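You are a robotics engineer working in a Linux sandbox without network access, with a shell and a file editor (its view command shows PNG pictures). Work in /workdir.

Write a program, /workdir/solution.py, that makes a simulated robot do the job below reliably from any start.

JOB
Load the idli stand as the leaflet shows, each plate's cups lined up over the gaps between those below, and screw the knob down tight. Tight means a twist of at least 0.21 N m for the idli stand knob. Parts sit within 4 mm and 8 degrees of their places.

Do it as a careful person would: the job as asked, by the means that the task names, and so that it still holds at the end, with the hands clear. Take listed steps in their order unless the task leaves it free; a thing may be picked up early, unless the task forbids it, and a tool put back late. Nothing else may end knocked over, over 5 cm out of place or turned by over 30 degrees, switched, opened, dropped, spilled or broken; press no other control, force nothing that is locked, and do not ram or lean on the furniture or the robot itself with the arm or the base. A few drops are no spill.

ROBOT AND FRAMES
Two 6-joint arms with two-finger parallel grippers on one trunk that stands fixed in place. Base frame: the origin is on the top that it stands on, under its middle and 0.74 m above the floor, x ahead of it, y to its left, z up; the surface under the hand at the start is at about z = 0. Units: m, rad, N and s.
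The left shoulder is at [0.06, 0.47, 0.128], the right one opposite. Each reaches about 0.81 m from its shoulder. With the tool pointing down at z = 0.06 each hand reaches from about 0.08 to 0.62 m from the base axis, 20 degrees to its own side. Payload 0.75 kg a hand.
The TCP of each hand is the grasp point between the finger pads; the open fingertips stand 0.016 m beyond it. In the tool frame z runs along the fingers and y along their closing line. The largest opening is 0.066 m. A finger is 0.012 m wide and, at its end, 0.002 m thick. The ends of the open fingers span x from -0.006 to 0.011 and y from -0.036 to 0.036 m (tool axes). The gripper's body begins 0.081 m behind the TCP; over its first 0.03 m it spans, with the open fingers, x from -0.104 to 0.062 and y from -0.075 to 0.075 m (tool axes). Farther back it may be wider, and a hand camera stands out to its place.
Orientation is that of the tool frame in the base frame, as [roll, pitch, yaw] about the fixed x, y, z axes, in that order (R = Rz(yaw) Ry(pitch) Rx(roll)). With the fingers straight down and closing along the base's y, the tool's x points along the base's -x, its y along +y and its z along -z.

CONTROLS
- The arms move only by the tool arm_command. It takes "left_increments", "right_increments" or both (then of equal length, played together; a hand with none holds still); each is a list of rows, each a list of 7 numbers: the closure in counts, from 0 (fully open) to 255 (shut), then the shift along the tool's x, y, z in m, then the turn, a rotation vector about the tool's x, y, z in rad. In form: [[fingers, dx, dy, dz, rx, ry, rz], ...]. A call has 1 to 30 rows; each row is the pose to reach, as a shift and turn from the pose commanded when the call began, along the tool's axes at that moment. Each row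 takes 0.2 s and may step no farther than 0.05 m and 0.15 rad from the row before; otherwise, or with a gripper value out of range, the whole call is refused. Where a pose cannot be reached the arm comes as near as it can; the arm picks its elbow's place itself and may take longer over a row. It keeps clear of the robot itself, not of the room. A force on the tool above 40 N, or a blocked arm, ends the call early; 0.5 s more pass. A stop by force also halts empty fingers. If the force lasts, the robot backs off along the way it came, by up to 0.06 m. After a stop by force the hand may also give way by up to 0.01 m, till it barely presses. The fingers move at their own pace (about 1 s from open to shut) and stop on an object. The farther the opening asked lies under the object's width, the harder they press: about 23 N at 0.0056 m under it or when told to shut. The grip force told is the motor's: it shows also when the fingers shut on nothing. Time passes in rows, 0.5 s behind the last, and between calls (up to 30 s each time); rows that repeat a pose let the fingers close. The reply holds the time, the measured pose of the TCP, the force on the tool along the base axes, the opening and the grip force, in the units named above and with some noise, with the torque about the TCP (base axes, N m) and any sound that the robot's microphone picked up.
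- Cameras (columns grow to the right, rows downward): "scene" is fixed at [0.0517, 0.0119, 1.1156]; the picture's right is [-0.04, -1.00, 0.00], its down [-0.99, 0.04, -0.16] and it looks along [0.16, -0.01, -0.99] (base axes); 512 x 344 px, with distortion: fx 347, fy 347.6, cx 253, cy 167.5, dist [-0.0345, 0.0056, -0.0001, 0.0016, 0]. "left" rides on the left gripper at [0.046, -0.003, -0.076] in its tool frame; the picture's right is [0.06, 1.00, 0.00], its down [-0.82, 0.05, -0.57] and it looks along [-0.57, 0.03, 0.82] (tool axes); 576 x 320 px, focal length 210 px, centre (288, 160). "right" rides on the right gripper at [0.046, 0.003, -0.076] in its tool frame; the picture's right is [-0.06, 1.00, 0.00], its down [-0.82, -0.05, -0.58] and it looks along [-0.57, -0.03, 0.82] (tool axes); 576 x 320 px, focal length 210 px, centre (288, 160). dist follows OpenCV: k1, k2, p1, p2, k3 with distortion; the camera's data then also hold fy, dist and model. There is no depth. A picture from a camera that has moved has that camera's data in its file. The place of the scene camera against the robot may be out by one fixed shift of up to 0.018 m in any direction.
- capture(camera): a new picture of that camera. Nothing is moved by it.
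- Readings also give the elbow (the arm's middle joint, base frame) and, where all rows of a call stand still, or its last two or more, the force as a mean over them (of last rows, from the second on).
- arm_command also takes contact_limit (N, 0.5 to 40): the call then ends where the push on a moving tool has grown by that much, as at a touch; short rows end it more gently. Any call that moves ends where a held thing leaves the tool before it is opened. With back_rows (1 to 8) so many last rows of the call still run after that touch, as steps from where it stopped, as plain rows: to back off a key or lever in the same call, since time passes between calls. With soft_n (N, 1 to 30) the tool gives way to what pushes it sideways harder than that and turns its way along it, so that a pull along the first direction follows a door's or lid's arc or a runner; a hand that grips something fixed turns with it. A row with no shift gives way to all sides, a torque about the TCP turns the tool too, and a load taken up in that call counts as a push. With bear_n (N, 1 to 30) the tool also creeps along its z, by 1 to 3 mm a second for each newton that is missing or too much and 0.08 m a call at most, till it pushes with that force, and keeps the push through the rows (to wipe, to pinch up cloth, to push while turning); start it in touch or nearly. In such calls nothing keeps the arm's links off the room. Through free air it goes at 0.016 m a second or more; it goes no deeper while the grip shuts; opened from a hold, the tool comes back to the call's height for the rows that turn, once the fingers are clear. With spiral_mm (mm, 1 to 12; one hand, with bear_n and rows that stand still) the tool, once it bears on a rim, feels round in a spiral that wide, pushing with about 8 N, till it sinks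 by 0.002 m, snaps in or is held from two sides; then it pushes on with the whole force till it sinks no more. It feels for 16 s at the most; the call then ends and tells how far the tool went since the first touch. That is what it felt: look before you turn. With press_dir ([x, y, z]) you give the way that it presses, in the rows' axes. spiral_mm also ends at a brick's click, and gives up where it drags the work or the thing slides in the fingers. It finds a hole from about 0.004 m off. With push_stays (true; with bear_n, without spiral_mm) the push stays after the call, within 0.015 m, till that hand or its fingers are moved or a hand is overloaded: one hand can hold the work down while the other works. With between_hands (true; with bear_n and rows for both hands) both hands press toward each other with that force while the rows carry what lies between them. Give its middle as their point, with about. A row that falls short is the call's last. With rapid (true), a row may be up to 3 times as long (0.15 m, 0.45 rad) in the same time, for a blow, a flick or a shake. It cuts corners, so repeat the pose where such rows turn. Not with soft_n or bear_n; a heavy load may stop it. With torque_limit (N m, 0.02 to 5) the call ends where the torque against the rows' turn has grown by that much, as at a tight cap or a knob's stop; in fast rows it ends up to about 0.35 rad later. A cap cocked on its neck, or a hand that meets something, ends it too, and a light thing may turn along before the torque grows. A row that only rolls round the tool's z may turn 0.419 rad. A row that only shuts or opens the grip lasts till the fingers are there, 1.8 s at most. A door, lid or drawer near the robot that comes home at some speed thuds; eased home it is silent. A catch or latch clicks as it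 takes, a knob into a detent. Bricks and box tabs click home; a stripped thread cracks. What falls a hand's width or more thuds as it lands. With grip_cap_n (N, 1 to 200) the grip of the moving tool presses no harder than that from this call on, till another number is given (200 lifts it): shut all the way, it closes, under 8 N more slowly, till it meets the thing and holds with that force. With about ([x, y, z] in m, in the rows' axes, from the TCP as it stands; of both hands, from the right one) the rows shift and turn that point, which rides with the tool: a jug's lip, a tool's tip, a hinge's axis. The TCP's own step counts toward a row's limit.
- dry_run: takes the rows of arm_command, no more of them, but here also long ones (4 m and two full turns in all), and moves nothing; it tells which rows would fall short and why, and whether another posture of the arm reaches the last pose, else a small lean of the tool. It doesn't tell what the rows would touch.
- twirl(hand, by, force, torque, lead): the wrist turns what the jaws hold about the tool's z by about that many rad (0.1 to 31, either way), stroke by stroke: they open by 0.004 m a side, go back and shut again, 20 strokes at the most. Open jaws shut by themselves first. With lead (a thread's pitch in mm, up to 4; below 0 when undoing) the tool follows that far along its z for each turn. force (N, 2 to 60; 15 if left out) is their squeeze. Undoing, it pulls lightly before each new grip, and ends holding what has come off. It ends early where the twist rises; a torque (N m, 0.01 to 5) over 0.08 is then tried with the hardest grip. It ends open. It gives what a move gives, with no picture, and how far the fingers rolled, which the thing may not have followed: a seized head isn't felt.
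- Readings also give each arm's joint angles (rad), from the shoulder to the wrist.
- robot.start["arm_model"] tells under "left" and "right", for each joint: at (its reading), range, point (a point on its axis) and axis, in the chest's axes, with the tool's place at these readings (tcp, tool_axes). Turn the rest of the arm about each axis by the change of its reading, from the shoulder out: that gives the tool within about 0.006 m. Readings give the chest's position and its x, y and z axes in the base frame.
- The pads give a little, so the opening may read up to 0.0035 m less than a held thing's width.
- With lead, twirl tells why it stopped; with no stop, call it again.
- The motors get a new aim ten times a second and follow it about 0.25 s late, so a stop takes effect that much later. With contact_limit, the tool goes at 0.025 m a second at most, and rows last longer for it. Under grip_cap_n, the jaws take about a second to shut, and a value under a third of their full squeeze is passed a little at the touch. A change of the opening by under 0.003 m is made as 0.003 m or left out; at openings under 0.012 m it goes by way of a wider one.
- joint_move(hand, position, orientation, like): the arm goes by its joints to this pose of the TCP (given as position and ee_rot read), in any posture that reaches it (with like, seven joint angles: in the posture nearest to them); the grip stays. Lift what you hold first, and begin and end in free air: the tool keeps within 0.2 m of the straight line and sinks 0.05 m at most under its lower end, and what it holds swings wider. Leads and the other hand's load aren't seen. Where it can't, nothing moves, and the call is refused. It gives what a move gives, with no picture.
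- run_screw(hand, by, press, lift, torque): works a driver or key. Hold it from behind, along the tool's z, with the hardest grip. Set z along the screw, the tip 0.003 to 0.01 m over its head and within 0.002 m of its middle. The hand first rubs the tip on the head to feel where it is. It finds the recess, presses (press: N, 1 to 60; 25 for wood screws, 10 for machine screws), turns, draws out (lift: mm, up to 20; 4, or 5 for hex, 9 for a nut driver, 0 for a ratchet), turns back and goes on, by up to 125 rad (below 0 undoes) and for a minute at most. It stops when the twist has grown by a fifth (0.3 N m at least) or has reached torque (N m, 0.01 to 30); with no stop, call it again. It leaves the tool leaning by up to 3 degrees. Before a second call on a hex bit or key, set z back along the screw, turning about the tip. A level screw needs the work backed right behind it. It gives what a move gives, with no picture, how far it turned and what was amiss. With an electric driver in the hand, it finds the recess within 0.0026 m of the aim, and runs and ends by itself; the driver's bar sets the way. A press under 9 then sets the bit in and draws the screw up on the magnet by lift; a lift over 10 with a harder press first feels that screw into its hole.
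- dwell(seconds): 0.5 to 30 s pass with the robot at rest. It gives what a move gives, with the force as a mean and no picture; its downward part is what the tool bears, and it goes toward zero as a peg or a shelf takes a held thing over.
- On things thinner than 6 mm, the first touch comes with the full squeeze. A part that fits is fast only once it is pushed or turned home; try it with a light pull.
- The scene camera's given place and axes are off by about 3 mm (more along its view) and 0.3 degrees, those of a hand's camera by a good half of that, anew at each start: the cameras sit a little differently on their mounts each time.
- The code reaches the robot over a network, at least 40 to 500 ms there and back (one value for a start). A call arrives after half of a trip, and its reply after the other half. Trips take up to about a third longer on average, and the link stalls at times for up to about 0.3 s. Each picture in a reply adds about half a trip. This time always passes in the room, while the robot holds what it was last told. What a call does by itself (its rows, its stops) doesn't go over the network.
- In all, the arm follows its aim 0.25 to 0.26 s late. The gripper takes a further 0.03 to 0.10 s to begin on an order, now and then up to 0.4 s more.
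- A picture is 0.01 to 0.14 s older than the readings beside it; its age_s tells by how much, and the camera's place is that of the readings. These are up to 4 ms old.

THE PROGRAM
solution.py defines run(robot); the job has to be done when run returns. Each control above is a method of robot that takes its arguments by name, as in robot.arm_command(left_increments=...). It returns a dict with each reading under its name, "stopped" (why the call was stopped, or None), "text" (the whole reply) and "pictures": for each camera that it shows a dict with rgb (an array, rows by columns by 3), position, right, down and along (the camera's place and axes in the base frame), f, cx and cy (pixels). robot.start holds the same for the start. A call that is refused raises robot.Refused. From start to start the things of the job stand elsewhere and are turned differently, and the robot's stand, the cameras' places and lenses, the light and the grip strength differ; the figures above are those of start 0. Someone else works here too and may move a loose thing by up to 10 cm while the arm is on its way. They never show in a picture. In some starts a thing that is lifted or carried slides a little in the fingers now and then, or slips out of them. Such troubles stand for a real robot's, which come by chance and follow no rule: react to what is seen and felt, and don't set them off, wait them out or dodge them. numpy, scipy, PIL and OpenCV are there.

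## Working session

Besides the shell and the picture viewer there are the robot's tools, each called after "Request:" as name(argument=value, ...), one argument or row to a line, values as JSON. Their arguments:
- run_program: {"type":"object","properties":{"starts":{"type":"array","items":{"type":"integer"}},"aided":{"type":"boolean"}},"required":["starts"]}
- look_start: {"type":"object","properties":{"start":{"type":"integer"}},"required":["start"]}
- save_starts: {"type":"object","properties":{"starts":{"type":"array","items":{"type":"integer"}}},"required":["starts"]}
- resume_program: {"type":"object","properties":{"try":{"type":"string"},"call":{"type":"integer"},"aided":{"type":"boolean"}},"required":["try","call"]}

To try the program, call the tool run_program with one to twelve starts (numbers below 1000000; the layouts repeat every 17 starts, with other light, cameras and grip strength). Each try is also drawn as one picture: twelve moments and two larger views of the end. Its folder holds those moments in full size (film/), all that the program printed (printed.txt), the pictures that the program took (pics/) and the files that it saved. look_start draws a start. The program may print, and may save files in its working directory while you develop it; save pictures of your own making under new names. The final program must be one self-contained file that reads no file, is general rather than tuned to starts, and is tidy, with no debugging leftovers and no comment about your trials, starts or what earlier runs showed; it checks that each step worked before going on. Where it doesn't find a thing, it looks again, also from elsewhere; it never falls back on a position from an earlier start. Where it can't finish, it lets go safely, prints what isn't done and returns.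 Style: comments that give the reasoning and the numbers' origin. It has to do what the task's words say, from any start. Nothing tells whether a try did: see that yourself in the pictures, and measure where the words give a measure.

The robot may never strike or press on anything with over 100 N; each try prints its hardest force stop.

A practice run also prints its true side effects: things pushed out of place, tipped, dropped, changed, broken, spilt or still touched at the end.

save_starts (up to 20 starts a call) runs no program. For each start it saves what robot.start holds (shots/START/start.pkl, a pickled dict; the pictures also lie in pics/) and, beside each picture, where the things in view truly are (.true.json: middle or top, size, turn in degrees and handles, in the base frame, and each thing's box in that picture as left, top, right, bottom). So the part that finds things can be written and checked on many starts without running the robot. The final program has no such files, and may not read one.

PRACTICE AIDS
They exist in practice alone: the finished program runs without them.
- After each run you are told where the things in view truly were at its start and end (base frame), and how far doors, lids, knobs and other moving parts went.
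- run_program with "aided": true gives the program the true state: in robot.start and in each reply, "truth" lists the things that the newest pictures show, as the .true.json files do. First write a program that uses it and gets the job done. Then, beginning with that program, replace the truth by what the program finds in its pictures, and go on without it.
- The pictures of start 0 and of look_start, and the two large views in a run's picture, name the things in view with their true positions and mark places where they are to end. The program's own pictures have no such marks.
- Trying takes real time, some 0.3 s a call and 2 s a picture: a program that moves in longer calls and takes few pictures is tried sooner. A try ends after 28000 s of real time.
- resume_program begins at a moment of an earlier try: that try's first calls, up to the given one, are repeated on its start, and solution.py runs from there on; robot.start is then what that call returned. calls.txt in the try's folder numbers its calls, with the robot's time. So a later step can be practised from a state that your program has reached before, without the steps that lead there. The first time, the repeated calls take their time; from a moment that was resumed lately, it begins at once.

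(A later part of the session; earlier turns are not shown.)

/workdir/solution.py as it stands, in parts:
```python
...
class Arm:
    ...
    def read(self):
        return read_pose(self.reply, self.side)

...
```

Request:
run_program(
  starts=[1001,2002,3003,4004,5005,6006,7007,8008,9009,10010,11011,12012],
  aided=false,
)

```text
start 1001: the program ran to its end; ended at 1190 s after 810 calls; force stops 0; side effects: none; picture: runs/069_start1001/film.png
truly, at the start (base frame, m): idli stand middle [0.312, -0.001, 0.081], turned -95.0 degrees; plate spacer middle [0.21, -0.113, 0.009], turned -107.0 degrees; filled idli plate middle [0.405, 0.192, 0.014], turned -88.0 degrees; filled idli plate middle [0.398, -0.222, 0.014], turned -92.0 degrees; plate spacer middle [0.274, 0.097, 0.009], turned -67.0 degrees; filled idli plate middle [0.23, 0.3, 0.014], turned -38.0 degrees; plate spacer middle [0.227, -0.297, 0.009], turned 179.0 degrees; filled idli plate middle [0.257, -0.45, 0.014], turned 104.0 degrees; locking collar middle [0.463, 0.055, 0.005], turned 8.0 degrees; idli stand knob middle [0.206, 0.036, 0.013], turned -111.0 degrees; idli stand leaflet middle [0.612, 0.009, 0.133], turned -90.0 degrees
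truly, at the end (base frame, m): idli stand middle [0.3, -0.029, 0.081], turned -99.0 degrees; filled idli plate middle [0.3, -0.03, 0.062], turned -49.0 degrees; filled idli plate middle [0.3, -0.03, 0.03], turned 177.0 degrees; filled idli plate middle [0.3, -0.029, 0.094], turned -94.0 degrees; filled idli plate middle [0.3, -0.028, 0.126], turned 42.0 degrees; locking collar middle [0.3, -0.029, 0.144], turned 20.0 degrees; idli stand knob middle [0.3, -0.029, 0.162], turned -179.0 degrees
The stand is loaded and the knob is tight.

start 2002: the program ran to its end; ended at 1107 s after 788 calls; force stops 0; side effects: none; picture: runs/069_start2002/film.png
truly, at the start (base frame, m): idli stand middle [0.31, -0.01, 0.081], turned -90.0 degrees; plate spacer middle [0.417, -0.017, 0.009], turned -180.0 degrees; filled idli plate middle [0.378, 0.181, 0.014], turned 0.0 degrees; plate spacer middle [0.09, 0.087, 0.009], turned 164.0 degrees; filled idli plate middle [0.377, -0.173, 0.014], turned -91.0 degrees; plate spacer middle [0.043, 0.207, 0.009], turned 7.0 degrees; filled idli plate middle [0.256, 0.423, 0.014], turned 20.0 degrees; plate spacer middle [0.227, 0.153, 0.009], turned 88.0 degrees; filled idli plate middle [0.38, -0.39, 0.014], turned -62.0 degrees; locking collar middle [0.226, -0.139, 0.005], turned 101.0 degrees; idli stand knob middle [0.137, -0.019, 0.013], turned -114.0 degrees; idli stand leaflet middle [0.612, 0.013, 0.133], turned -89.0 degrees
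truly, at the end (base frame, m): idli stand middle [0.299, -0.028, 0.081], turned -94.0 degrees; filled idli plate middle [0.298, -0.028, 0.062], turned -49.0 degrees; filled idli plate middle [0.298, -0.029, 0.03], turned 176.0 degrees; filled idli plate middle [0.299, -0.029, 0.126], turned -139.0 degrees; filled idli plate middle [0.299, -0.029, 0.094], turned -94.0 degrees; locking collar middle [0.299, -0.029, 0.144], turned 122.0 degrees; idli stand knob middle [0.299, -0.028, 0.162], turned 73.0 degrees
Trying again: the plate is not where it was seen.
The stand is loaded and the knob is tight.

start 3003: the program ran to its end; ended at 1280 s after 783 calls; force stops 0; side effects: none; picture: runs/069_start3003/film.png
truly, at the start (base frame, m): idli stand middle [0.313, -0.067, 0.081], turned -88.0 degrees; plate spacer middle [0.113, -0.152, 0.009], turned -160.0 degrees; filled idli plate middle [0.384, 0.113, 0.014], turned -90.0 degrees; plate spacer middle [0.153, 0.001, 0.009], turned 37.0 degrees; filled idli plate middle [0.359, -0.247, 0.014], turned -97.0 degrees; plate spacer middle [0.258, 0.068, 0.009], turned -159.0 degrees; filled idli plate middle [0.381, 0.348, 0.014], turned -135.0 degrees; plate spacer middle [0.101, -0.34, 0.009], turned -166.0 degrees; filled idli plate middle [0.273, -0.395, 0.014], turned -87.0 degrees; locking collar middle [0.189, 0.071, 0.005], turned -158.0 degrees; idli stand knob middle [0.135, -0.055, 0.013], turned -76.0 degrees; idli stand leaflet middle [0.614, -0.048, 0.133], turned -91.0 degrees
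truly, at the end (base frame, m): idli stand middle [0.311, -0.067, 0.081], turned -90.0 degrees; filled idli plate middle [0.311, -0.068, 0.062], turned -47.0 degrees; filled idli plate middle [0.312, -0.067, 0.03], turned 178.0 degrees; filled idli plate middle [0.311, -0.067, 0.126], turned 133.0 degrees; filled idli plate middle [0.311, -0.068, 0.094], turned 178.0 degrees; locking collar middle [0.311, -0.067, 0.144], turned -146.0 degrees; idli stand knob middle [0.311, -0.067, 0.162], turned 132.0 degrees
The stand is loaded and the knob is tight.

start 4004: the program ran to its end; ended at 1026 s after 728 calls; force stops 0; side effects: none; picture: runs/069_start4004/film.png
truly, at the start (base frame, m): idli stand middle [0.37, 0.023, 0.081], turned -165.0 degrees; plate spacer middle [0.087, 0.125, 0.009], turned 164.0 degrees; filled idli plate middle [0.4, 0.225, 0.014], turned -82.0 degrees; plate spacer middle [0.193, 0.061, 0.009], turned 72.0 degrees; filled idli plate middle [0.34, -0.17, 0.014], turned 163.0 degrees; plate spacer middle [0.237, 0.11, 0.009], turned 142.0 degrees; filled idli plate middle [0.253, 0.405, 0.014], turned -64.0 degrees; plate spacer middle [0.194, -0.066, 0.009], turned 87.0 degrees; filled idli plate middle [0.366, -0.413, 0.014], turned 64.0 degrees; locking collar middle [0.241, 0.064, 0.005], turned 160.0 degrees; idli stand knob middle [0.192, 0.001, 0.013], turned -96.0 degrees; idli stand leaflet middle [0.609, 0.033, 0.133], turned -89.0 degrees
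truly, at the end (base frame, m): idli stand middle [0.356, 0.054, 0.081], turned -168.0 degrees; filled idli plate middle [0.356, 0.055, 0.03], turned -2.0 degrees; filled idli plate middle [0.356, 0.054, 0.062], turned -137.0 degrees; filled idli plate middle [0.357, 0.054, 0.094], turned 177.0 degrees; filled idli plate middle [0.357, 0.054, 0.126], turned 42.0 degrees; locking collar middle [0.357, 0.054, 0.144], turned 108.0 degrees; idli stand knob middle [0.356, 0.054, 0.162], turned -62.0 degrees
The stand is loaded and the knob is tight.

start 5005: the program ran to its end; ended at 1102 s after 788 calls; force stops 0; side effects: none; picture: runs/069_start5005/film.png
truly, at the start (base frame, m): idli stand middle [0.323, -0.01, 0.081], turned -99.0 degrees; plate spacer middle [0.199, 0.067, 0.009], turned 143.0 degrees; filled idli plate middle [0.389, 0.173, 0.014], turned -84.0 degrees; plate spacer middle [0.081, -0.015, 0.009], turned 176.0 degrees; filled idli plate middle [0.4, -0.195, 0.014], turned -104.0 degrees; plate spacer middle [0.104, -0.063, 0.009], turned 119.0 degrees; filled idli plate middle [0.404, 0.402, 0.014], turned -171.0 degrees; plate spacer middle [0.234, -0.231, 0.009], turned 120.0 degrees; filled idli plate middle [0.341, -0.434, 0.014], turned 48.0 degrees; locking collar middle [0.453, -0.024, 0.005], turned -80.0 degrees; idli stand knob middle [0.157, -0.029, 0.013], turned -121.0 degrees; idli stand leaflet middle [0.615, -0.016, 0.133], turned -91.0 degrees
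truly, at the end (base frame, m): idli stand middle [0.296, -0.03, 0.081], turned -105.0 degrees; filled idli plate middle [0.296, -0.029, 0.062], turned -50.0 degrees; filled idli plate middle [0.296, -0.03, 0.03], turned -95.0 degrees; filled idli plate middle [0.296, -0.03, 0.126], turned 129.0 degrees; filled idli plate middle [0.296, -0.03, 0.094], turned 175.0 degrees; locking collar middle [0.297, -0.03, 0.144], turned 4.0 degrees; idli stand knob middle [0.296, -0.03, 0.162], turned 109.0 degrees
The stand is loaded and the knob is tight.

start 6006: the program ran to its end; ended at 1085 s after 761 calls; force stops 0; side effects: none; picture: runs/069_start6006/film.png
truly, at the start (base frame, m): idli stand middle [0.248, 0.034, 0.081], turned -93.0 degrees; plate spacer middle [0.37, 0.045, 0.009], turned -161.0 degrees; filled idli plate middle [0.358, 0.27, 0.014], turned -98.0 degrees; plate spacer middle [0.144, 0.05, 0.009], turned -139.0 degrees; filled idli plate middle [0.34, -0.154, 0.014], turned -104.0 degrees; plate spacer middle [0.405, 0.12, 0.009], turned -44.0 degrees; filled idli plate middle [0.189, 0.308, 0.014], turned -95.0 degrees; plate spacer middle [0.109, -0.25, 0.009], turned 115.0 degrees; filled idli plate middle [0.234, -0.321, 0.014], turned -93.0 degrees; locking collar middle [0.122, 0.156, 0.005], turned -118.0 degrees; idli stand knob middle [0.141, -0.018, 0.013], turned -73.0 degrees; idli stand leaflet middle [0.568, 0.015, 0.133], turned -89.0 degrees
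truly, at the end (base frame, m): idli stand middle [0.251, 0.039, 0.081], turned -95.0 degrees; filled idli plate middle [0.251, 0.04, 0.062], turned -138.0 degrees; filled idli plate middle [0.252, 0.039, 0.03], turned -3.0 degrees; filled idli plate middle [0.252, 0.04, 0.094], turned -3.0 degrees; filled idli plate middle [0.251, 0.04, 0.126], turned 43.0 degrees; locking collar middle [0.251, 0.04, 0.144], turned 134.0 degrees; idli stand knob middle [0.251, 0.039, 0.162], turned -15.0 degrees
The stand is loaded and the knob is tight.

start 7007: the program ran to its end; ended at 1173 s after 786 calls; force stops 0; side effects: none; picture: runs/069_start7007/film.png
truly, at the start (base frame, m): idli stand middle [0.26, -0.068, 0.081], turned -90.0 degrees; plate spacer middle [0.049, -0.078, 0.009], turned 60.0 degrees; filled idli plate middle [0.353, 0.103, 0.014], turned -93.0 degrees; plate spacer middle [0.081, -0.009, 0.009], turned 179.0 degrees; filled idli plate middle [0.349, -0.269, 0.014], turned -97.0 degrees; plate spacer middle [0.133, -0.021, 0.009], turned 76.0 degrees; filled idli plate middle [0.3, 0.324, 0.014], turned -58.0 degrees; plate spacer middle [0.093, -0.222, 0.009], turned 91.0 degrees; filled idli plate middle [0.271, -0.512, 0.014], turned -11.0 degrees; locking collar middle [0.108, -0.125, 0.005], turned 11.0 degrees; idli stand knob middle [0.214, -0.224, 0.013], turned -79.0 degrees; idli stand leaflet middle [0.568, -0.072, 0.133], turned -90.0 degrees
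truly, at the end (base frame, m): idli stand middle [0.26, -0.07, 0.081], turned -90.0 degrees; filled idli plate middle [0.259, -0.07, 0.03], turned 180.0 degrees; filled idli plate middle [0.259, -0.071, 0.062], turned -45.0 degrees; filled idli plate middle [0.26, -0.071, 0.094], turned -180.0 degrees; filled idli plate middle [0.26, -0.07, 0.126], turned 135.0 degrees; locking collar middle [0.26, -0.07, 0.144], turned 26.0 degrees; idli stand knob middle [0.26, -0.07, 0.162], turned 38.0 degrees
Trying again: the spacer is not where it was seen.
The stand is loaded and the knob is tight.

start 8008: the program ran to its end; ended at 1221 s after 817 calls; force stops 0; side effects: none; picture: runs/069_start8008/film.png
truly, at the start (base frame, m): idli stand middle [0.3, -0.008, 0.081], turned 86.0 degrees; plate spacer middle [0.083, 0.046, 0.009], turned 63.0 degrees; filled idli plate middle [0.4, 0.175, 0.014], turned -82.0 degrees; plate spacer middle [0.42, 0.051, 0.009], turned -44.0 degrees; filled idli plate middle [0.391, -0.19, 0.014], turned -95.0 degrees; plate spacer middle [0.184, 0.069, 0.009], turned 136.0 degrees; filled idli plate middle [0.329, 0.359, 0.014], turned -64.0 degrees; plate spacer middle [0.249, -0.183, 0.009], turned -116.0 degrees; filled idli plate middle [0.322, -0.392, 0.014], turned -92.0 degrees; locking collar middle [0.251, 0.168, 0.005], turned 126.0 degrees; idli stand knob middle [0.197, -0.009, 0.013], turned -118.0 degrees; idli stand leaflet middle [0.615, 0.086, 0.133], turned -91.0 degrees
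truly, at the end (base frame, m): idli stand middle [0.298, -0.033, 0.081], turned 87.0 degrees; filled idli plate middle [0.297, -0.033, 0.062], turned -42.0 degrees; filled idli plate middle [0.299, -0.033, 0.03], turned -177.0 degrees; filled idli plate middle [0.298, -0.032, 0.126], turned -42.0 degrees; filled idli plate middle [0.298, -0.032, 0.094], turned 3.0 degrees; locking collar middle [0.298, -0.033, 0.144], turned 156.0 degrees; idli stand knob middle [0.298, -0.033, 0.162], turned -72.0 degrees
Trying again: the right arm stopped: stopped in row 6 (right hand): the held thing left the tool; the commanded pose is now the measured one.
The stand is loaded and the knob is tight.

start 9009: the program ran to its end; ended at 1009 s after 738 calls; force stops 0; side effects: none; picture: runs/069_start9009/film.png
truly, at the start (base frame, m): idli stand middle [0.322, -0.003, 0.081], turned -99.0 degrees; plate spacer middle [0.242, 0.121, 0.009], turned 31.0 degrees; filled idli plate middle [0.4, 0.189, 0.014], turned -87.0 degrees; plate spacer middle [0.2, 0.18, 0.009], turned 110.0 degrees; filled idli plate middle [0.382, -0.206, 0.014], turned -106.0 degrees; plate spacer middle [0.445, -0.053, 0.009], turned 11.0 degrees; filled idli plate middle [0.22, 0.333, 0.014], turned -67.0 degrees; plate spacer middle [0.183, 0.092, 0.009], turned -110.0 degrees; filled idli plate middle [0.173, -0.296, 0.014], turned -98.0 degrees; locking collar middle [0.154, -0.057, 0.005], turned 0.0 degrees; idli stand knob middle [0.205, -0.143, 0.013], turned -94.0 degrees; idli stand leaflet middle [0.609, -0.01, 0.133], turned -90.0 degrees
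truly, at the end (base frame, m): idli stand middle [0.272, -0.026, 0.081], turned -99.0 degrees; filled idli plate middle [0.271, -0.026, 0.062], turned -48.0 degrees; filled idli plate middle [0.271, -0.026, 0.03], turned -93.0 degrees; filled idli plate middle [0.273, -0.026, 0.126], turned -47.0 degrees; filled idli plate middle [0.272, -0.025, 0.094], turned 178.0 degrees; locking collar middle [0.273, -0.027, 0.144], turned 56.0 degrees; idli stand knob middle [0.272, -0.026, 0.162], turned -103.0 degrees
The stand is loaded and the knob is tight.

start 10010: the program ran to its end; ended at 968 s after 712 calls; force stops 0; side effects: none; picture: runs/069_start10010/film.png
truly, at the start (base frame, m): idli stand middle [0.346, 0.045, 0.081], turned -84.0 degrees; plate spacer middle [0.202, 0.057, 0.009], turned -74.0 degrees; filled idli plate middle [0.369, 0.217, 0.014], turned -94.0 degrees; plate spacer middle [0.137, 0.095, 0.009], turned 14.0 degrees; filled idli plate middle [0.376, -0.137, 0.014], turned -85.0 degrees; plate spacer middle [0.104, -0.063, 0.009], turned 106.0 degrees; filled idli plate middle [0.271, 0.438, 0.014], turned -129.0 degrees; plate spacer middle [0.186, -0.098, 0.009], turned 27.0 degrees; filled idli plate middle [0.145, -0.273, 0.014], turned 35.0 degrees; locking collar middle [0.242, 0.257, 0.005], turned 125.0 degrees; idli stand knob middle [0.145, 0.022, 0.013], turned -110.0 degrees; idli stand leaflet middle [0.615, 0.022, 0.133], turned -90.0 degrees
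truly, at the end (base frame, m): idli stand middle [0.343, 0.051, 0.081], turned -91.0 degrees; filled idli plate middle [0.343, 0.05, 0.03], turned -7.0 degrees; filled idli plate middle [0.343, 0.051, 0.062], turned -143.0 degrees; filled idli plate middle [0.343, 0.051, 0.126], turned -55.0 degrees; filled idli plate middle [0.344, 0.051, 0.094], turned 81.0 degrees; locking collar middle [0.344, 0.051, 0.144], turned 72.0 degrees; idli stand knob middle [0.343, 0.051, 0.162], turned 179.0 degrees
The stand is loaded and the knob is tight.

start 11011: the program ran to its end; ended at 1046 s after 750 calls; force stops 0; side effects: none; picture: runs/069_start11011/film.png
truly, at the start (base frame, m): idli stand middle [0.32, -0.059, 0.081], turned -89.0 degrees; plate spacer middle [0.15, -0.059, 0.009], turned -93.0 degrees; filled idli plate middle [0.382, 0.145, 0.014], turned -82.0 degrees; plate spacer middle [0.392, -0.424, 0.009], turned -46.0 degrees; filled idli plate middle [0.4, -0.245, 0.014], turned -104.0 degrees; plate spacer middle [0.268, -0.191, 0.009], turned -157.0 degrees; filled idli plate middle [0.207, 0.312, 0.014], turned -80.0 degrees; plate spacer middle [0.151, -0.117, 0.009], turned -168.0 degrees; filled idli plate middle [0.273, -0.426, 0.014], turned -91.0 degrees; locking collar middle [0.231, 0.099, 0.005], turned -111.0 degrees; idli stand knob middle [0.184, -0.003, 0.013], turned -83.0 degrees; idli stand leaflet middle [0.609, -0.06, 0.133], turned -90.0 degrees
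truly, at the end (base frame, m): idli stand middle [0.316, -0.067, 0.081], turned -96.0 degrees; filled idli plate middle [0.315, -0.067, 0.062], turned -144.0 degrees; filled idli plate middle [0.316, -0.068, 0.03], turned 173.0 degrees; filled idli plate middle [0.317, -0.067, 0.126], turned 35.0 degrees; filled idli plate middle [0.315, -0.067, 0.094], turned 171.0 degrees; locking collar middle [0.316, -0.068, 0.144], turned -149.0 degrees; idli stand knob middle [0.316, -0.067, 0.162], turned -133.0 degrees
The stand is loaded and the knob is tight.

start 12012: the program ran to its end; ended at 1289 s after 801 calls; force stops 0; side effects: none; picture: runs/069_start12012/film.png
truly, at the start (base frame, m): idli stand middle [0.357, -0.01, 0.081], turned -83.0 degrees; plate spacer middle [0.202, 0.066, 0.009], turned 177.0 degrees; filled idli plate middle [0.4, 0.175, 0.014], turned -82.0 degrees; plate spacer middle [0.252, -0.213, 0.009], turned 160.0 degrees; filled idli plate middle [0.39, -0.191, 0.014], turned -102.0 degrees; plate spacer middle [0.15, -0.095, 0.009], turned -172.0 degrees; filled idli plate middle [0.249, 0.295, 0.014], turned -90.0 degrees; plate spacer middle [0.154, -0.235, 0.009], turned -132.0 degrees; filled idli plate middle [0.327, -0.371, 0.014], turned -121.0 degrees; locking collar middle [0.196, 0.136, 0.005], turned 35.0 degrees; idli stand knob middle [0.237, -0.13, 0.013], turned -71.0 degrees; idli stand leaflet middle [0.615, -0.035, 0.133], turned -90.0 degrees
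truly, at the end (base frame, m): idli stand middle [0.335, -0.038, 0.081], turned -87.0 degrees; filled idli plate middle [0.335, -0.038, 0.062], turned -50.0 degrees; filled idli plate middle [0.335, -0.038, 0.03], turned 176.0 degrees; filled idli plate middle [0.335, -0.037, 0.126], turned -49.0 degrees; filled idli plate middle [0.335, -0.037, 0.094], turned 176.0 degrees; locking collar middle [0.335, -0.037, 0.144], turned -1.0 degrees; idli stand knob middle [0.335, -0.038, 0.162], turned -155.0 degrees
The stand is loaded and the knob is tight.
```

View /workdir/runs/069_start9009/film.png

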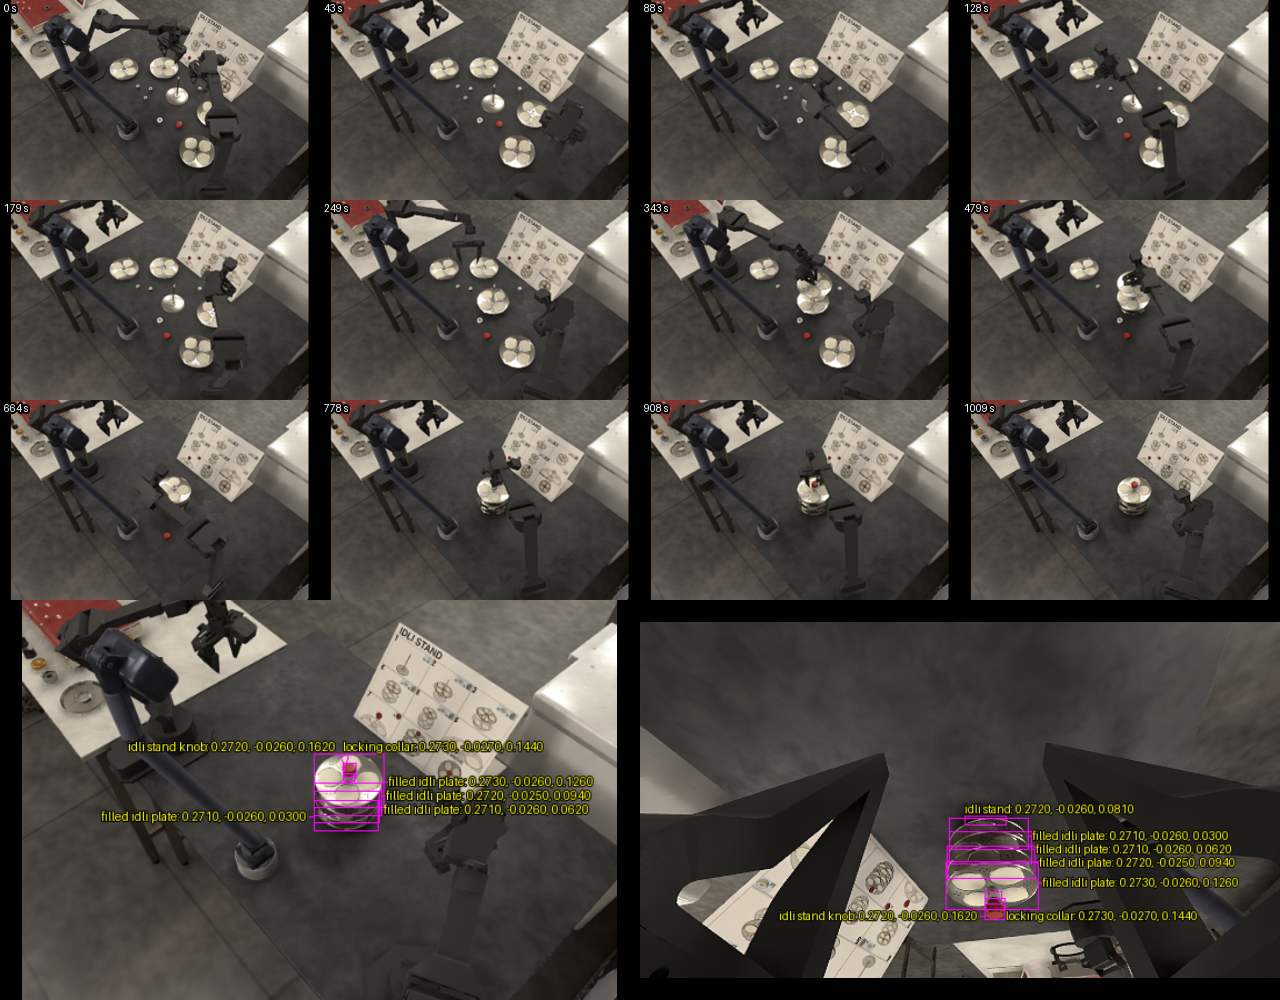

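```bash
cd /workdir; ls runs/069_start9009/film | head -20; ls runs/069_start9009/pics | head -50 | tr '\n' ' '; for d in runs/06[0-6]_*; do s=${d##*start}; if [ $((s % 17)) = 16 ]; then echo $d; grep -h "SHIFT_STAND" $d/trace.txt; fi; done
```

```text
00_0s.png
01_43s.png
02_88s.png
03_128s.png
04_179s.png
05_249s.png
06_343s.png
07_479s.png
08_664s.png
09_778s.png
10_908s.png
11_1009s.png
000_left.json 000_left.png 000_right.json 000_right.png 000_scene.json 000_scene.png 008_left.json 008_left.png 011_left.json 011_left.png 013_left.json 013_left.png 016_left.json 016_left.png 018_left.json 018_left.png 021_left.json 021_left.png 025_right.json 025_right.png 027_right.json 027_right.png 030_right.json 030_right.png 032_right.json 032_right.png 035_right.json 035_right.png 037_right.json 037_right.png 040_left.json 040_left.png 042_right.json 042_right.png 046_right.json 046_right.png 054_right.json 054_right.png 058_left.json 058_left.png 061_right.json 061_right.png 070_right.json 070_right.png 074_left.json 074_left.png 077_right.json 077_right.png 080_right.json 080_right.png runs/060_start288
[29 75] SHIFT_STAND 0 [296.06 -23.51   0.  ]
runs/064_start305
[29 62] SHIFT_STAND 0 [312.52  34.21   0.  ]
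runs/065_start322
[29 64] SHIFT_STAND 0 [296.74 -24.63   0.  ]
```

Request:
run_program(
  starts=[20400,31417,42026,53911,64103,75558,86241,97777,123456,345678,567891,789012],
  aided=false,
)

```text
start 20400: the program ran to its end; ended at 1350 s after 768 calls; force stops 0; side effects: none; picture: runs/070_start20400/film.png
truly, at the start (base frame, m): idli stand middle [0.309, 0.042, 0.081], turned -92.0 degrees; plate spacer middle [0.467, 0.034, 0.009], turned 110.0 degrees; filled idli plate middle [0.359, 0.229, 0.014], turned -92.0 degrees; plate spacer middle [0.161, 0.188, 0.009], turned 74.0 degrees; filled idli plate middle [0.379, -0.136, 0.014], turned -8.0 degrees; plate spacer middle [0.237, 0.14, 0.009], turned 112.0 degrees; filled idli plate middle [0.363, 0.477, 0.014], turned -77.0 degrees; plate spacer middle [0.22, -0.12, 0.009], turned -22.0 degrees; filled idli plate middle [0.149, -0.296, 0.014], turned 160.0 degrees; locking collar middle [0.41, 0.097, 0.005], turned 117.0 degrees; idli stand knob middle [0.142, 0.049, 0.013], turned -66.0 degrees; idli stand leaflet middle [0.61, 0.047, 0.133], turned -91.0 degrees
truly, at the end (base frame, m): idli stand middle [0.308, 0.044, 0.081], turned -96.0 degrees; filled idli plate middle [0.307, 0.044, 0.03], turned -6.0 degrees; filled idli plate middle [0.308, 0.044, 0.062], turned -51.0 degrees; filled idli plate middle [0.308, 0.044, 0.126], turned -142.0 degrees; filled idli plate middle [0.308, 0.044, 0.094], turned -97.0 degrees; locking collar middle [0.308, 0.044, 0.144], turned 179.0 degrees; idli stand knob middle [0.308, 0.044, 0.162], turned 76.0 degrees
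Trying again: the plate is not where it was seen.
The stand is loaded and the knob is tight.

start 31417: the program ran to its end; ended at 1527 s after 946 calls; force stops 0; side effects: none; picture: runs/070_start31417/film.png
truly, at the start (base frame, m): idli stand middle [0.3, -0.008, 0.081], turned 86.0 degrees; plate spacer middle [0.083, 0.046, 0.009], turned 63.0 degrees; filled idli plate middle [0.4, 0.175, 0.014], turned -82.0 degrees; plate spacer middle [0.42, 0.051, 0.009], turned -44.0 degrees; filled idli plate middle [0.391, -0.19, 0.014], turned -95.0 degrees; plate spacer middle [0.184, 0.069, 0.009], turned 136.0 degrees; filled idli plate middle [0.329, 0.359, 0.014], turned -64.0 degrees; plate spacer middle [0.249, -0.183, 0.009], turned -116.0 degrees; filled idli plate middle [0.322, -0.392, 0.014], turned -92.0 degrees; locking collar middle [0.251, 0.168, 0.005], turned 126.0 degrees; idli stand knob middle [0.197, -0.009, 0.013], turned -118.0 degrees; idli stand leaflet middle [0.615, 0.086, 0.133], turned -91.0 degrees
truly, at the end (base frame, m): idli stand middle [0.306, -0.038, 0.081], turned 79.0 degrees; filled idli plate middle [0.306, -0.037, 0.062], turned -51.0 degrees; filled idli plate middle [0.306, -0.038, 0.03], turned 174.0 degrees; filled idli plate middle [0.306, -0.038, 0.126], turned -52.0 degrees; filled idli plate middle [0.307, -0.038, 0.094], turned -6.0 degrees; locking collar middle [0.306, -0.037, 0.144], turned 149.0 degrees; idli stand knob middle [0.306, -0.038, 0.162], turned -62.0 degrees
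Trying again: the left arm stopped: stopped in row 7 (left hand): the held thing left the tool; the commanded pose is now the measured one.
Trying again: the left arm stopped: stopped in row 9 (left hand): the held thing left the tool; the commanded pose is now the measured one.
The stand is loaded and the knob is tight.

start 42026: the program ran to its end; ended at 1279 s after 801 calls; force stops 0; side effects: none; picture: runs/070_start42026/film.png
truly, at the start (base frame, m): idli stand middle [0.31, -0.01, 0.081], turned -90.0 degrees; plate spacer middle [0.199, 0.023, 0.009], turned 95.0 degrees; filled idli plate middle [0.381, 0.185, 0.014], turned -105.0 degrees; plate spacer middle [0.265, -0.096, 0.009], turned 121.0 degrees; filled idli plate middle [0.37, -0.219, 0.014], turned -99.0 degrees; plate spacer middle [0.113, 0.024, 0.009], turned 18.0 degrees; filled idli plate middle [0.267, 0.433, 0.014], turned 161.0 degrees; plate spacer middle [0.208, -0.189, 0.009], turned 169.0 degrees; filled idli plate middle [0.292, -0.442, 0.014], turned 8.0 degrees; locking collar middle [0.221, 0.086, 0.005], turned 85.0 degrees; idli stand knob middle [0.174, -0.052, 0.013], turned -86.0 degrees; idli stand leaflet middle [0.609, -0.01, 0.133], turned -90.0 degrees
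truly, at the end (base frame, m): idli stand middle [0.359, -0.064, 0.081], turned -89.0 degrees; filled idli plate middle [0.359, -0.064, 0.062], turned -47.0 degrees; filled idli plate middle [0.359, -0.064, 0.03], turned 178.0 degrees; filled idli plate middle [0.359, -0.064, 0.126], turned -138.0 degrees; filled idli plate middle [0.36, -0.065, 0.094], turned 177.0 degrees; locking collar middle [0.359, -0.065, 0.144], turned 79.0 degrees; idli stand knob middle [0.359, -0.064, 0.162], turned -137.0 degrees
Trying again: the stand is not where it was seen.
The stand is loaded and the knob is tight.

start 53911: the program ran to its end; ended at 1493 s after 945 calls; force stops 0; side effects: none; picture: runs/070_start53911/film.png
truly, at the start (base frame, m): idli stand middle [0.337, 0.048, 0.081], turned -83.0 degrees; plate spacer middle [0.279, 0.143, 0.009], turned -172.0 degrees; filled idli plate middle [0.409, 0.222, 0.014], turned -85.0 degrees; plate spacer middle [0.167, 0.067, 0.009], turned -154.0 degrees; filled idli plate middle [0.393, -0.159, 0.014], turned -96.0 degrees; plate spacer middle [0.209, -0.07, 0.009], turned -58.0 degrees; filled idli plate middle [0.334, 0.437, 0.014], turned 91.0 degrees; plate spacer middle [0.116, 0.014, 0.009], turned -19.0 degrees; filled idli plate middle [0.31, -0.397, 0.014], turned 100.0 degrees; locking collar middle [0.12, 0.109, 0.005], turned -17.0 degrees; idli stand knob middle [0.175, -0.011, 0.013], turned -71.0 degrees; idli stand leaflet middle [0.616, 0.034, 0.133], turned -91.0 degrees
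truly, at the end (base frame, m): idli stand middle [0.336, 0.049, 0.081], turned -83.0 degrees; filled idli plate middle [0.335, 0.049, 0.03], turned -2.0 degrees; filled idli plate middle [0.335, 0.049, 0.062], turned -47.0 degrees; filled idli plate middle [0.336, 0.05, 0.094], turned 88.0 degrees; filled idli plate middle [0.336, 0.05, 0.126], turned -137.0 degrees; locking collar middle [0.337, 0.05, 0.144], turned 41.0 degrees; idli stand knob middle [0.336, 0.049, 0.162], turned -32.0 degrees
Trying again: the left arm stopped: stopped in row 5 (left hand): the held thing left the tool; the commanded pose is now the measured one.
Trying again: the right arm stopped: stopped in row 10 (right hand): the held thing left the tool; the commanded pose is now the measured one.
The stand is loaded and the knob is tight.

start 64103: the program ran to its end; ended at 1107 s after 777 calls; force stops 0; side effects: none; picture: runs/070_start64103/film.png
truly, at the start (base frame, m): idli stand middle [0.31, -0.01, 0.081], turned -90.0 degrees; plate spacer middle [0.417, -0.017, 0.009], turned -180.0 degrees; filled idli plate middle [0.378, 0.181, 0.014], turned 0.0 degrees; plate spacer middle [0.09, 0.087, 0.009], turned 164.0 degrees; filled idli plate middle [0.377, -0.173, 0.014], turned -91.0 degrees; plate spacer middle [0.043, 0.207, 0.009], turned 7.0 degrees; filled idli plate middle [0.256, 0.423, 0.014], turned 20.0 degrees; plate spacer middle [0.227, 0.153, 0.009], turned 88.0 degrees; filled idli plate middle [0.38, -0.39, 0.014], turned -62.0 degrees; locking collar middle [0.226, -0.139, 0.005], turned 101.0 degrees; idli stand knob middle [0.137, -0.019, 0.013], turned -114.0 degrees; idli stand leaflet middle [0.612, 0.013, 0.133],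 turned -89.0 degrees
truly, at the end (base frame, m): idli stand middle [0.3, -0.04, 0.081], turned -94.0 degrees; filled idli plate middle [0.3, -0.04, 0.062], turned 40.0 degrees; filled idli plate middle [0.3, -0.04, 0.03], turned 175.0 degrees; filled idli plate middle [0.3, -0.041, 0.126], turned -141.0 degrees; filled idli plate middle [0.3, -0.041, 0.094], turned -95.0 degrees; locking collar middle [0.3, -0.041, 0.144], turned 121.0 degrees; idli stand knob middle [0.3, -0.04, 0.162], turned 65.0 degrees
The stand is loaded and the knob is tight.

start 75558: the program ran to its end; ended at 1045 s after 775 calls; force stops 0; side effects: none; picture: runs/070_start75558/film.png
truly, at the start (base frame, m): idli stand middle [0.357, -0.01, 0.081], turned -83.0 degrees; plate spacer middle [0.202, 0.066, 0.009], turned 177.0 degrees; filled idli plate middle [0.4, 0.175, 0.014], turned -82.0 degrees; plate spacer middle [0.252, -0.213, 0.009], turned 160.0 degrees; filled idli plate middle [0.39, -0.191, 0.014], turned -102.0 degrees; plate spacer middle [0.15, -0.095, 0.009], turned -172.0 degrees; filled idli plate middle [0.249, 0.295, 0.014], turned -90.0 degrees; plate spacer middle [0.154, -0.235, 0.009], turned -132.0 degrees; filled idli plate middle [0.327, -0.371, 0.014], turned -121.0 degrees; locking collar middle [0.196, 0.136, 0.005], turned 35.0 degrees; idli stand knob middle [0.237, -0.13, 0.013], turned -71.0 degrees; idli stand leaflet middle [0.615, -0.035, 0.133], turned -90.0 degrees
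truly, at the end (base frame, m): idli stand middle [0.32, -0.041, 0.081], turned -81.0 degrees; filled idli plate middle [0.32, -0.041, 0.062], turned -47.0 degrees; filled idli plate middle [0.319, -0.041, 0.03], turned 178.0 degrees; filled idli plate middle [0.32, -0.04, 0.126], turned -47.0 degrees; filled idli plate middle [0.32, -0.041, 0.094], turned 178.0 degrees; locking collar middle [0.319, -0.041, 0.144], turned 4.0 degrees; idli stand knob middle [0.32, -0.041, 0.162], turned -29.0 degrees
The stand is loaded and the knob is tight.

start 86241: the program ran to its end; ended at 1009 s after 745 calls; force stops 0; side effects: none; picture: runs/070_start86241/film.png
truly, at the start (base frame, m): idli stand middle [0.309, 0.042, 0.081], turned -92.0 degrees; plate spacer middle [0.467, 0.034, 0.009], turned 110.0 degrees; filled idli plate middle [0.359, 0.229, 0.014], turned -92.0 degrees; plate spacer middle [0.161, 0.188, 0.009], turned 74.0 degrees; filled idli plate middle [0.379, -0.136, 0.014], turned -8.0 degrees; plate spacer middle [0.237, 0.14, 0.009], turned 112.0 degrees; filled idli plate middle [0.363, 0.477, 0.014], turned -77.0 degrees; plate spacer middle [0.22, -0.12, 0.009], turned -22.0 degrees; filled idli plate middle [0.149, -0.296, 0.014], turned 160.0 degrees; locking collar middle [0.41, 0.097, 0.005], turned 117.0 degrees; idli stand knob middle [0.142, 0.049, 0.013], turned -66.0 degrees; idli stand leaflet middle [0.61, 0.047, 0.133], turned -91.0 degrees
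truly, at the end (base frame, m): idli stand middle [0.307, 0.043, 0.081], turned -91.0 degrees; filled idli plate middle [0.306, 0.044, 0.062], turned -135.0 degrees; filled idli plate middle [0.307, 0.043, 0.03], turned 91.0 degrees; filled idli plate middle [0.306, 0.043, 0.126], turned -135.0 degrees; filled idli plate middle [0.306, 0.043, 0.094], turned 0.0 degrees; locking collar middle [0.306, 0.043, 0.144], turned -171.0 degrees; idli stand knob middle [0.307, 0.043, 0.162], turned 87.0 degrees
The stand is loaded and the knob is tight.

start 97777: the program ran to its end; ended at 1349 s after 765 calls; force stops 0; side effects: none; picture: runs/070_start97777/film.png
truly, at the start (base frame, m): idli stand middle [0.357, -0.01, 0.081], turned -83.0 degrees; plate spacer middle [0.202, 0.066, 0.009], turned 177.0 degrees; filled idli plate middle [0.4, 0.175, 0.014], turned -82.0 degrees; plate spacer middle [0.252, -0.213, 0.009], turned 160.0 degrees; filled idli plate middle [0.39, -0.191, 0.014], turned -102.0 degrees; plate spacer middle [0.15, -0.095, 0.009], turned -172.0 degrees; filled idli plate middle [0.249, 0.295, 0.014], turned -90.0 degrees; plate spacer middle [0.154, -0.235, 0.009], turned -132.0 degrees; filled idli plate middle [0.327, -0.371, 0.014], turned -121.0 degrees; locking collar middle [0.196, 0.136, 0.005], turned 35.0 degrees; idli stand knob middle [0.237, -0.13, 0.013], turned -71.0 degrees; idli stand leaflet middle [0.615, -0.035, 0.133], turned -90.0 degrees
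truly, at the end (base frame, m): idli stand middle [0.333, -0.04, 0.081], turned -80.0 degrees; filled idli plate middle [0.333, -0.04, 0.062], turned -46.0 degrees; filled idli plate middle [0.333, -0.04, 0.03], turned 179.0 degrees; filled idli plate middle [0.333, -0.039, 0.126], turned -46.0 degrees; filled idli plate middle [0.333, -0.039, 0.094], turned 180.0 degrees; locking collar middle [0.333, -0.04, 0.144], turned 77.0 degrees; idli stand knob middle [0.333, -0.04, 0.162], turned -174.0 degrees
The stand is loaded and the knob is tight.

start 123456: the program ran to its end; ended at 1224 s after 824 calls; force stops 0; side effects: none; picture: runs/070_start123456/film.png
truly, at the start (base frame, m): idli stand middle [0.31, -0.01, 0.081], turned -90.0 degrees; plate spacer middle [0.199, 0.023, 0.009], turned 95.0 degrees; filled idli plate middle [0.381, 0.185, 0.014], turned -105.0 degrees; plate spacer middle [0.265, -0.096, 0.009], turned 121.0 degrees; filled idli plate middle [0.37, -0.219, 0.014], turned -99.0 degrees; plate spacer middle [0.113, 0.024, 0.009], turned 18.0 degrees; filled idli plate middle [0.267, 0.433, 0.014], turned 161.0 degrees; plate spacer middle [0.208, -0.189, 0.009], turned 169.0 degrees; filled idli plate middle [0.292, -0.442, 0.014], turned 8.0 degrees; locking collar middle [0.221, 0.086, 0.005], turned 85.0 degrees; idli stand knob middle [0.174, -0.051, 0.013], turned -86.0 degrees; idli stand leaflet middle [0.609, -0.01, 0.133], turned -90.0 degrees
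truly, at the end (base frame, m): idli stand middle [0.309, 0.03, 0.081], turned -92.0 degrees; filled idli plate middle [0.308, 0.03, 0.03], turned -2.0 degrees; filled idli plate middle [0.309, 0.03, 0.062], turned -137.0 degrees; filled idli plate middle [0.308, 0.03, 0.094], turned -2.0 degrees; filled idli plate middle [0.308, 0.03, 0.126], turned 133.0 degrees; locking collar middle [0.309, 0.03, 0.144], turned 50.0 degrees; idli stand knob middle [0.309, 0.03, 0.162], turned -96.0 degrees
Trying again: the spacer is not where it was seen.
The stand is loaded and the knob is tight.

start 345678: the program ran to its end; ended at 1225 s after 785 calls; force stops 1, the hardest at 40 N; side effects: none; picture: runs/070_start345678/film.png
truly, at the start (base frame, m): idli stand middle [0.309, 0.042, 0.081], turned -92.0 degrees; plate spacer middle [0.467, 0.034, 0.009], turned 110.0 degrees; filled idli plate middle [0.359, 0.229, 0.014], turned -92.0 degrees; plate spacer middle [0.161, 0.188, 0.009], turned 74.0 degrees; filled idli plate middle [0.379, -0.136, 0.014], turned -8.0 degrees; plate spacer middle [0.237, 0.14, 0.009], turned 112.0 degrees; filled idli plate middle [0.363, 0.477, 0.014], turned -77.0 degrees; plate spacer middle [0.22, -0.12, 0.009], turned -22.0 degrees; filled idli plate middle [0.149, -0.296, 0.014], turned 160.0 degrees; locking collar middle [0.41, 0.097, 0.005], turned 117.0 degrees; idli stand knob middle [0.142, 0.049, 0.013], turned -66.0 degrees; idli stand leaflet middle [0.61, 0.047, 0.133], turned -91.0 degrees
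truly, at the end (base frame, m): idli stand middle [0.308, 0.046, 0.081], turned -92.0 degrees; filled idli plate middle [0.307, 0.046, 0.062], turned -137.0 degrees; filled idli plate middle [0.308, 0.045, 0.03], turned 89.0 degrees; filled idli plate middle [0.308, 0.047, 0.126], turned -139.0 degrees; filled idli plate middle [0.308, 0.046, 0.094], turned -93.0 degrees; locking collar middle [0.308, 0.047, 0.144], turned -177.0 degrees; idli stand knob middle [0.308, 0.046, 0.162], turned 73.0 degrees
Trying again: the left arm stopped: stopped in row 1 (left hand): the force on the tool passed its limit at 40 N (the readings are from after the stop); the commanded pose is now the measured one.
The stand is loaded and the knob is tight.

start 567891: the program ran to its end; ended at 1199 s after 776 calls; force stops 0; side effects: none; picture: runs/070_start567891/film.png
truly, at the start (base frame, m): idli stand middle [0.307, -0.005, 0.081], turned 171.0 degrees; plate spacer middle [0.466, 0.03, 0.009], turned -60.0 degrees; filled idli plate middle [0.411, 0.192, 0.014], turned -83.0 degrees; plate spacer middle [0.184, -0.21, 0.009], turned -168.0 degrees; filled idli plate middle [0.384, -0.192, 0.014], turned -105.0 degrees; plate spacer middle [0.171, 0.01, 0.009], turned -74.0 degrees; filled idli plate middle [0.332, 0.413, 0.014], turned 10.0 degrees; plate spacer middle [0.162, -0.254, 0.009], turned 143.0 degrees; filled idli plate middle [0.27, -0.437, 0.014], turned 116.0 degrees; locking collar middle [0.191, -0.094, 0.005], turned 34.0 degrees; idli stand knob middle [0.142, -0.04, 0.013], turned 97.0 degrees; idli stand leaflet middle [0.616, -0.022, 0.133], turned -90.0 degrees
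truly, at the end (base frame, m): idli stand middle [0.298, -0.02, 0.081], turned 164.0 degrees; filled idli plate middle [0.298, -0.019, 0.062], turned -50.0 degrees; filled idli plate middle [0.298, -0.02, 0.03], turned -95.0 degrees; filled idli plate middle [0.299, -0.02, 0.126], turned -51.0 degrees; filled idli plate middle [0.298, -0.02, 0.094], turned -95.0 degrees; locking collar middle [0.298, -0.019, 0.144], turned 57.0 degrees; idli stand knob middle [0.298, -0.02, 0.162], turned -94.0 degrees
The stand is loaded and the knob is tight.

start 789012: the program ran to its end; ended at 1306 s after 871 calls; force stops 0; side effects: none; picture: runs/070_start789012/film.png
truly, at the start (base frame, m): idli stand middle [0.335, -0.05, 0.081], turned -91.0 degrees; plate spacer middle [0.197, -0.165, 0.009], turned -97.0 degrees; filled idli plate middle [0.39, 0.15, 0.014], turned -80.0 degrees; plate spacer middle [0.455, -0.032, 0.009], turned -20.0 degrees; filled idli plate middle [0.396, -0.237, 0.014], turned -98.0 degrees; plate spacer middle [0.246, -0.143, 0.009], turned -159.0 degrees; filled idli plate middle [0.189, 0.305, 0.014], turned -87.0 degrees; plate spacer middle [0.212, -0.264, 0.009], turned -17.0 degrees; filled idli plate middle [0.267, -0.425, 0.014], turned -87.0 degrees; locking collar middle [0.11, -0.048, 0.005], turned -137.0 degrees; idli stand knob middle [0.22, -0.022, 0.013], turned -28.0 degrees; idli stand leaflet middle [0.609, -0.06, 0.133], turned -90.0 degrees
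truly, at the end (base frame, m): idli stand middle [0.334, -0.052, 0.081], turned -92.0 degrees; filled idli plate middle [0.333, -0.052, 0.062], turned -137.0 degrees; filled idli plate middle [0.333, -0.052, 0.03], turned 178.0 degrees; filled idli plate middle [0.333, -0.051, 0.126], turned 42.0 degrees; filled idli plate middle [0.333, -0.051, 0.094], turned 178.0 degrees; locking collar middle [0.333, -0.051, 0.144], turned 160.0 degrees; idli stand knob middle [0.334, -0.052, 0.162], turned -91.0 degrees
Trying again: the right arm stopped: stopped in row 10 (right hand): the held thing left the tool; the commanded pose is now the measured one.
The stand is loaded and the knob is tight.
```

```bash
cd /workdir && ls && cmp solution.py dev/final_067.py && echo same && wc -l solution.py && python3 -c "import ast;ast.parse(open('solution.py').read())" && ls -d */*070* 2>/dev/null | head -20
```

```text
__pycache__
dev
pics
runs
shots
solution.py
src
start0
v
same
1897 solution.py
runs/070_start123456
runs/070_start20400
runs/070_start31417
runs/070_start345678
runs/070_start42026
runs/070_start53911
runs/070_start567891
runs/070_start64103
runs/070_start75558
runs/070_start789012
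runs/070_start86241
runs/070_start97777
```

```bash
cd /workdir && ls runs/070_start345678; cat runs/070_start345678/printed.txt | head -80; grep -n -i "stop" runs/070_start345678/calls.txt | head -20; wc -l runs/070_start345678/calls.txt
```

```text
calls.txt
film
film.png
pics
printed.txt
solution.py
Trying again: the left arm stopped: stopped in row 1 (left hand): the force on the tool passed its limit at 40 N (the readings are from after the stop); the commanded pose is now the measured one.
The stand is loaded and the knob is tight.
785 runs/070_start345678/calls.txt
```

```bash
cd /workdir && for d in runs/067_* runs/068_* runs/069_* runs/070_*; do echo "== $d: $(cat $d/printed.txt | tr '\n' '|' | cut -c1-420)"; done
```

```text
== runs/067_start340: The stand is loaded and the knob is tight.|
== runs/067_start341: The stand is loaded and the knob is tight.|
== runs/067_start342: Trying again: the plate is not where it was seen.|The stand is loaded and the knob is tight.|
== runs/067_start343: The stand is loaded and the knob is tight.|
== runs/067_start344: The stand is loaded and the knob is tight.|
== runs/067_start345: Trying again: the plate is not where it was seen.|The stand is loaded and the knob is tight.|
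== runs/067_start346: The stand is loaded and the knob is tight.|
== runs/067_start347: Trying again: the right arm stopped: stopped in row 9 (right hand): the held thing left the tool; the commanded pose is now the measured one.|The stand is loaded and the knob is tight.|
== runs/067_start348: The stand is loaded and the knob is tight.|
== runs/067_start349: The stand is loaded and the knob is tight.|
== runs/067_start350: The stand is loaded and the knob is tight.|
== runs/067_start351: Trying again: the right arm stopped: stopped in row 4 (right hand): the held thing left the tool; the commanded pose is now the measured one.|The stand is loaded and the knob is tight.|
== runs/068_start352: The stand is loaded and the knob is tight.|
== runs/068_start353: Trying again: the stand is not where it was seen.|The stand is loaded and the knob is tight.|
== runs/068_start354: The stand is loaded and the knob is tight.|
== runs/068_start355: Trying again: the spacer is not where it was seen.|The stand is loaded and the knob is tight.|
== runs/068_start356: Trying again: the stand is not where it was seen.|The stand is loaded and the knob is tight.|
== runs/068_start357: The stand is loaded and the knob is tight.|
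== runs/068_start358: Trying again: the stand is not where it was seen.|Trying again: the left arm stopped: stopped in row 9 (left hand): the held thing left the tool; the commanded pose is now the measured one.|The stand is loaded and the knob is tight.|
== runs/068_start359: The stand is loaded and the knob is tight.|
== runs/068_start360: The stand is loaded and the knob is tight.|
== runs/068_start361: Trying again: the plate is not where it was seen.|The stand is loaded and the knob is tight.|
== runs/068_start362: The stand is loaded and the knob is tight.|
== runs/068_start363: The stand is loaded and the knob is tight.|
== runs/069_start1001: The stand is loaded and the knob is tight.|
== runs/069_start10010: The stand is loaded and the knob is tight.|
== runs/069_start11011: The stand is loaded and the knob is tight.|
== runs/069_start12012: The stand is loaded and the knob is tight.|
== runs/069_start2002: Trying again: the plate is not where it was seen.|The stand is loaded and the knob is tight.|
== runs/069_start3003: The stand is loaded and the knob is tight.|
== runs/069_start4004: The stand is loaded and the knob is tight.|
== runs/069_start5005: The stand is loaded and the knob is tight.|
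== runs/069_start6006: The stand is loaded and the knob is tight.|
== runs/069_start7007: Trying again: the spacer is not where it was seen.|The stand is loaded and the knob is tight.|
== runs/069_start8008: Trying again: the right arm stopped: stopped in row 6 (right hand): the held thing left the tool; the commanded pose is now the measured one.|The stand is loaded and the knob is tight.|
== runs/069_start9009: The stand is loaded and the knob is tight.|
== runs/070_start123456: Trying again: the spacer is not where it was seen.|The stand is loaded and the knob is tight.|
== runs/070_start20400: Trying again: the plate is not where it was seen.|The stand is loaded and the knob is tight.|
== runs/070_start31417: Trying again: the left arm stopped: stopped in row 7 (left hand): the held thing left the tool; the commanded pose is now the measured one.|Trying again: the left arm stopped: stopped in row 9 (left hand): the held thing left the tool; the commanded pose is now the measured one.|The stand is loaded and the knob is tight.|
== runs/070_start345678: Trying again: the left arm stopped: stopped in row 1 (left hand): the force on the tool passed its limit at 40 N (the readings are from after the stop); the commanded pose is now the measured one.|The stand is loaded and the knob is tight.|
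== runs/070_start42026: Trying again: the stand is not where it was seen.|The stand is loaded and the knob is tight.|
== runs/070_start53911: Trying again: the left arm stopped: stopped in row 5 (left hand): the held thing left the tool; the commanded pose is now the measured one.|Trying again: the right arm stopped: stopped in row 10 (right hand): the held thing left the tool; the commanded pose is now the measured one.|The stand is loaded and the knob is tight.|
== runs/070_start567891: The stand is loaded and the knob is tight.|
== runs/070_start64103: The stand is loaded and the knob is tight.|
== runs/070_start75558: The stand is loaded and the knob is tight.|
== runs/070_start789012: Trying again: the right arm stopped: stopped in row 10 (right hand): the held thing left the tool; the commanded pose is now the measured one.|The stand is loaded and the knob is tight.|
== runs/070_start86241: The stand is loaded and the knob is tight.|
== runs/070_start97777: The stand is loaded and the knob is tight.|
```

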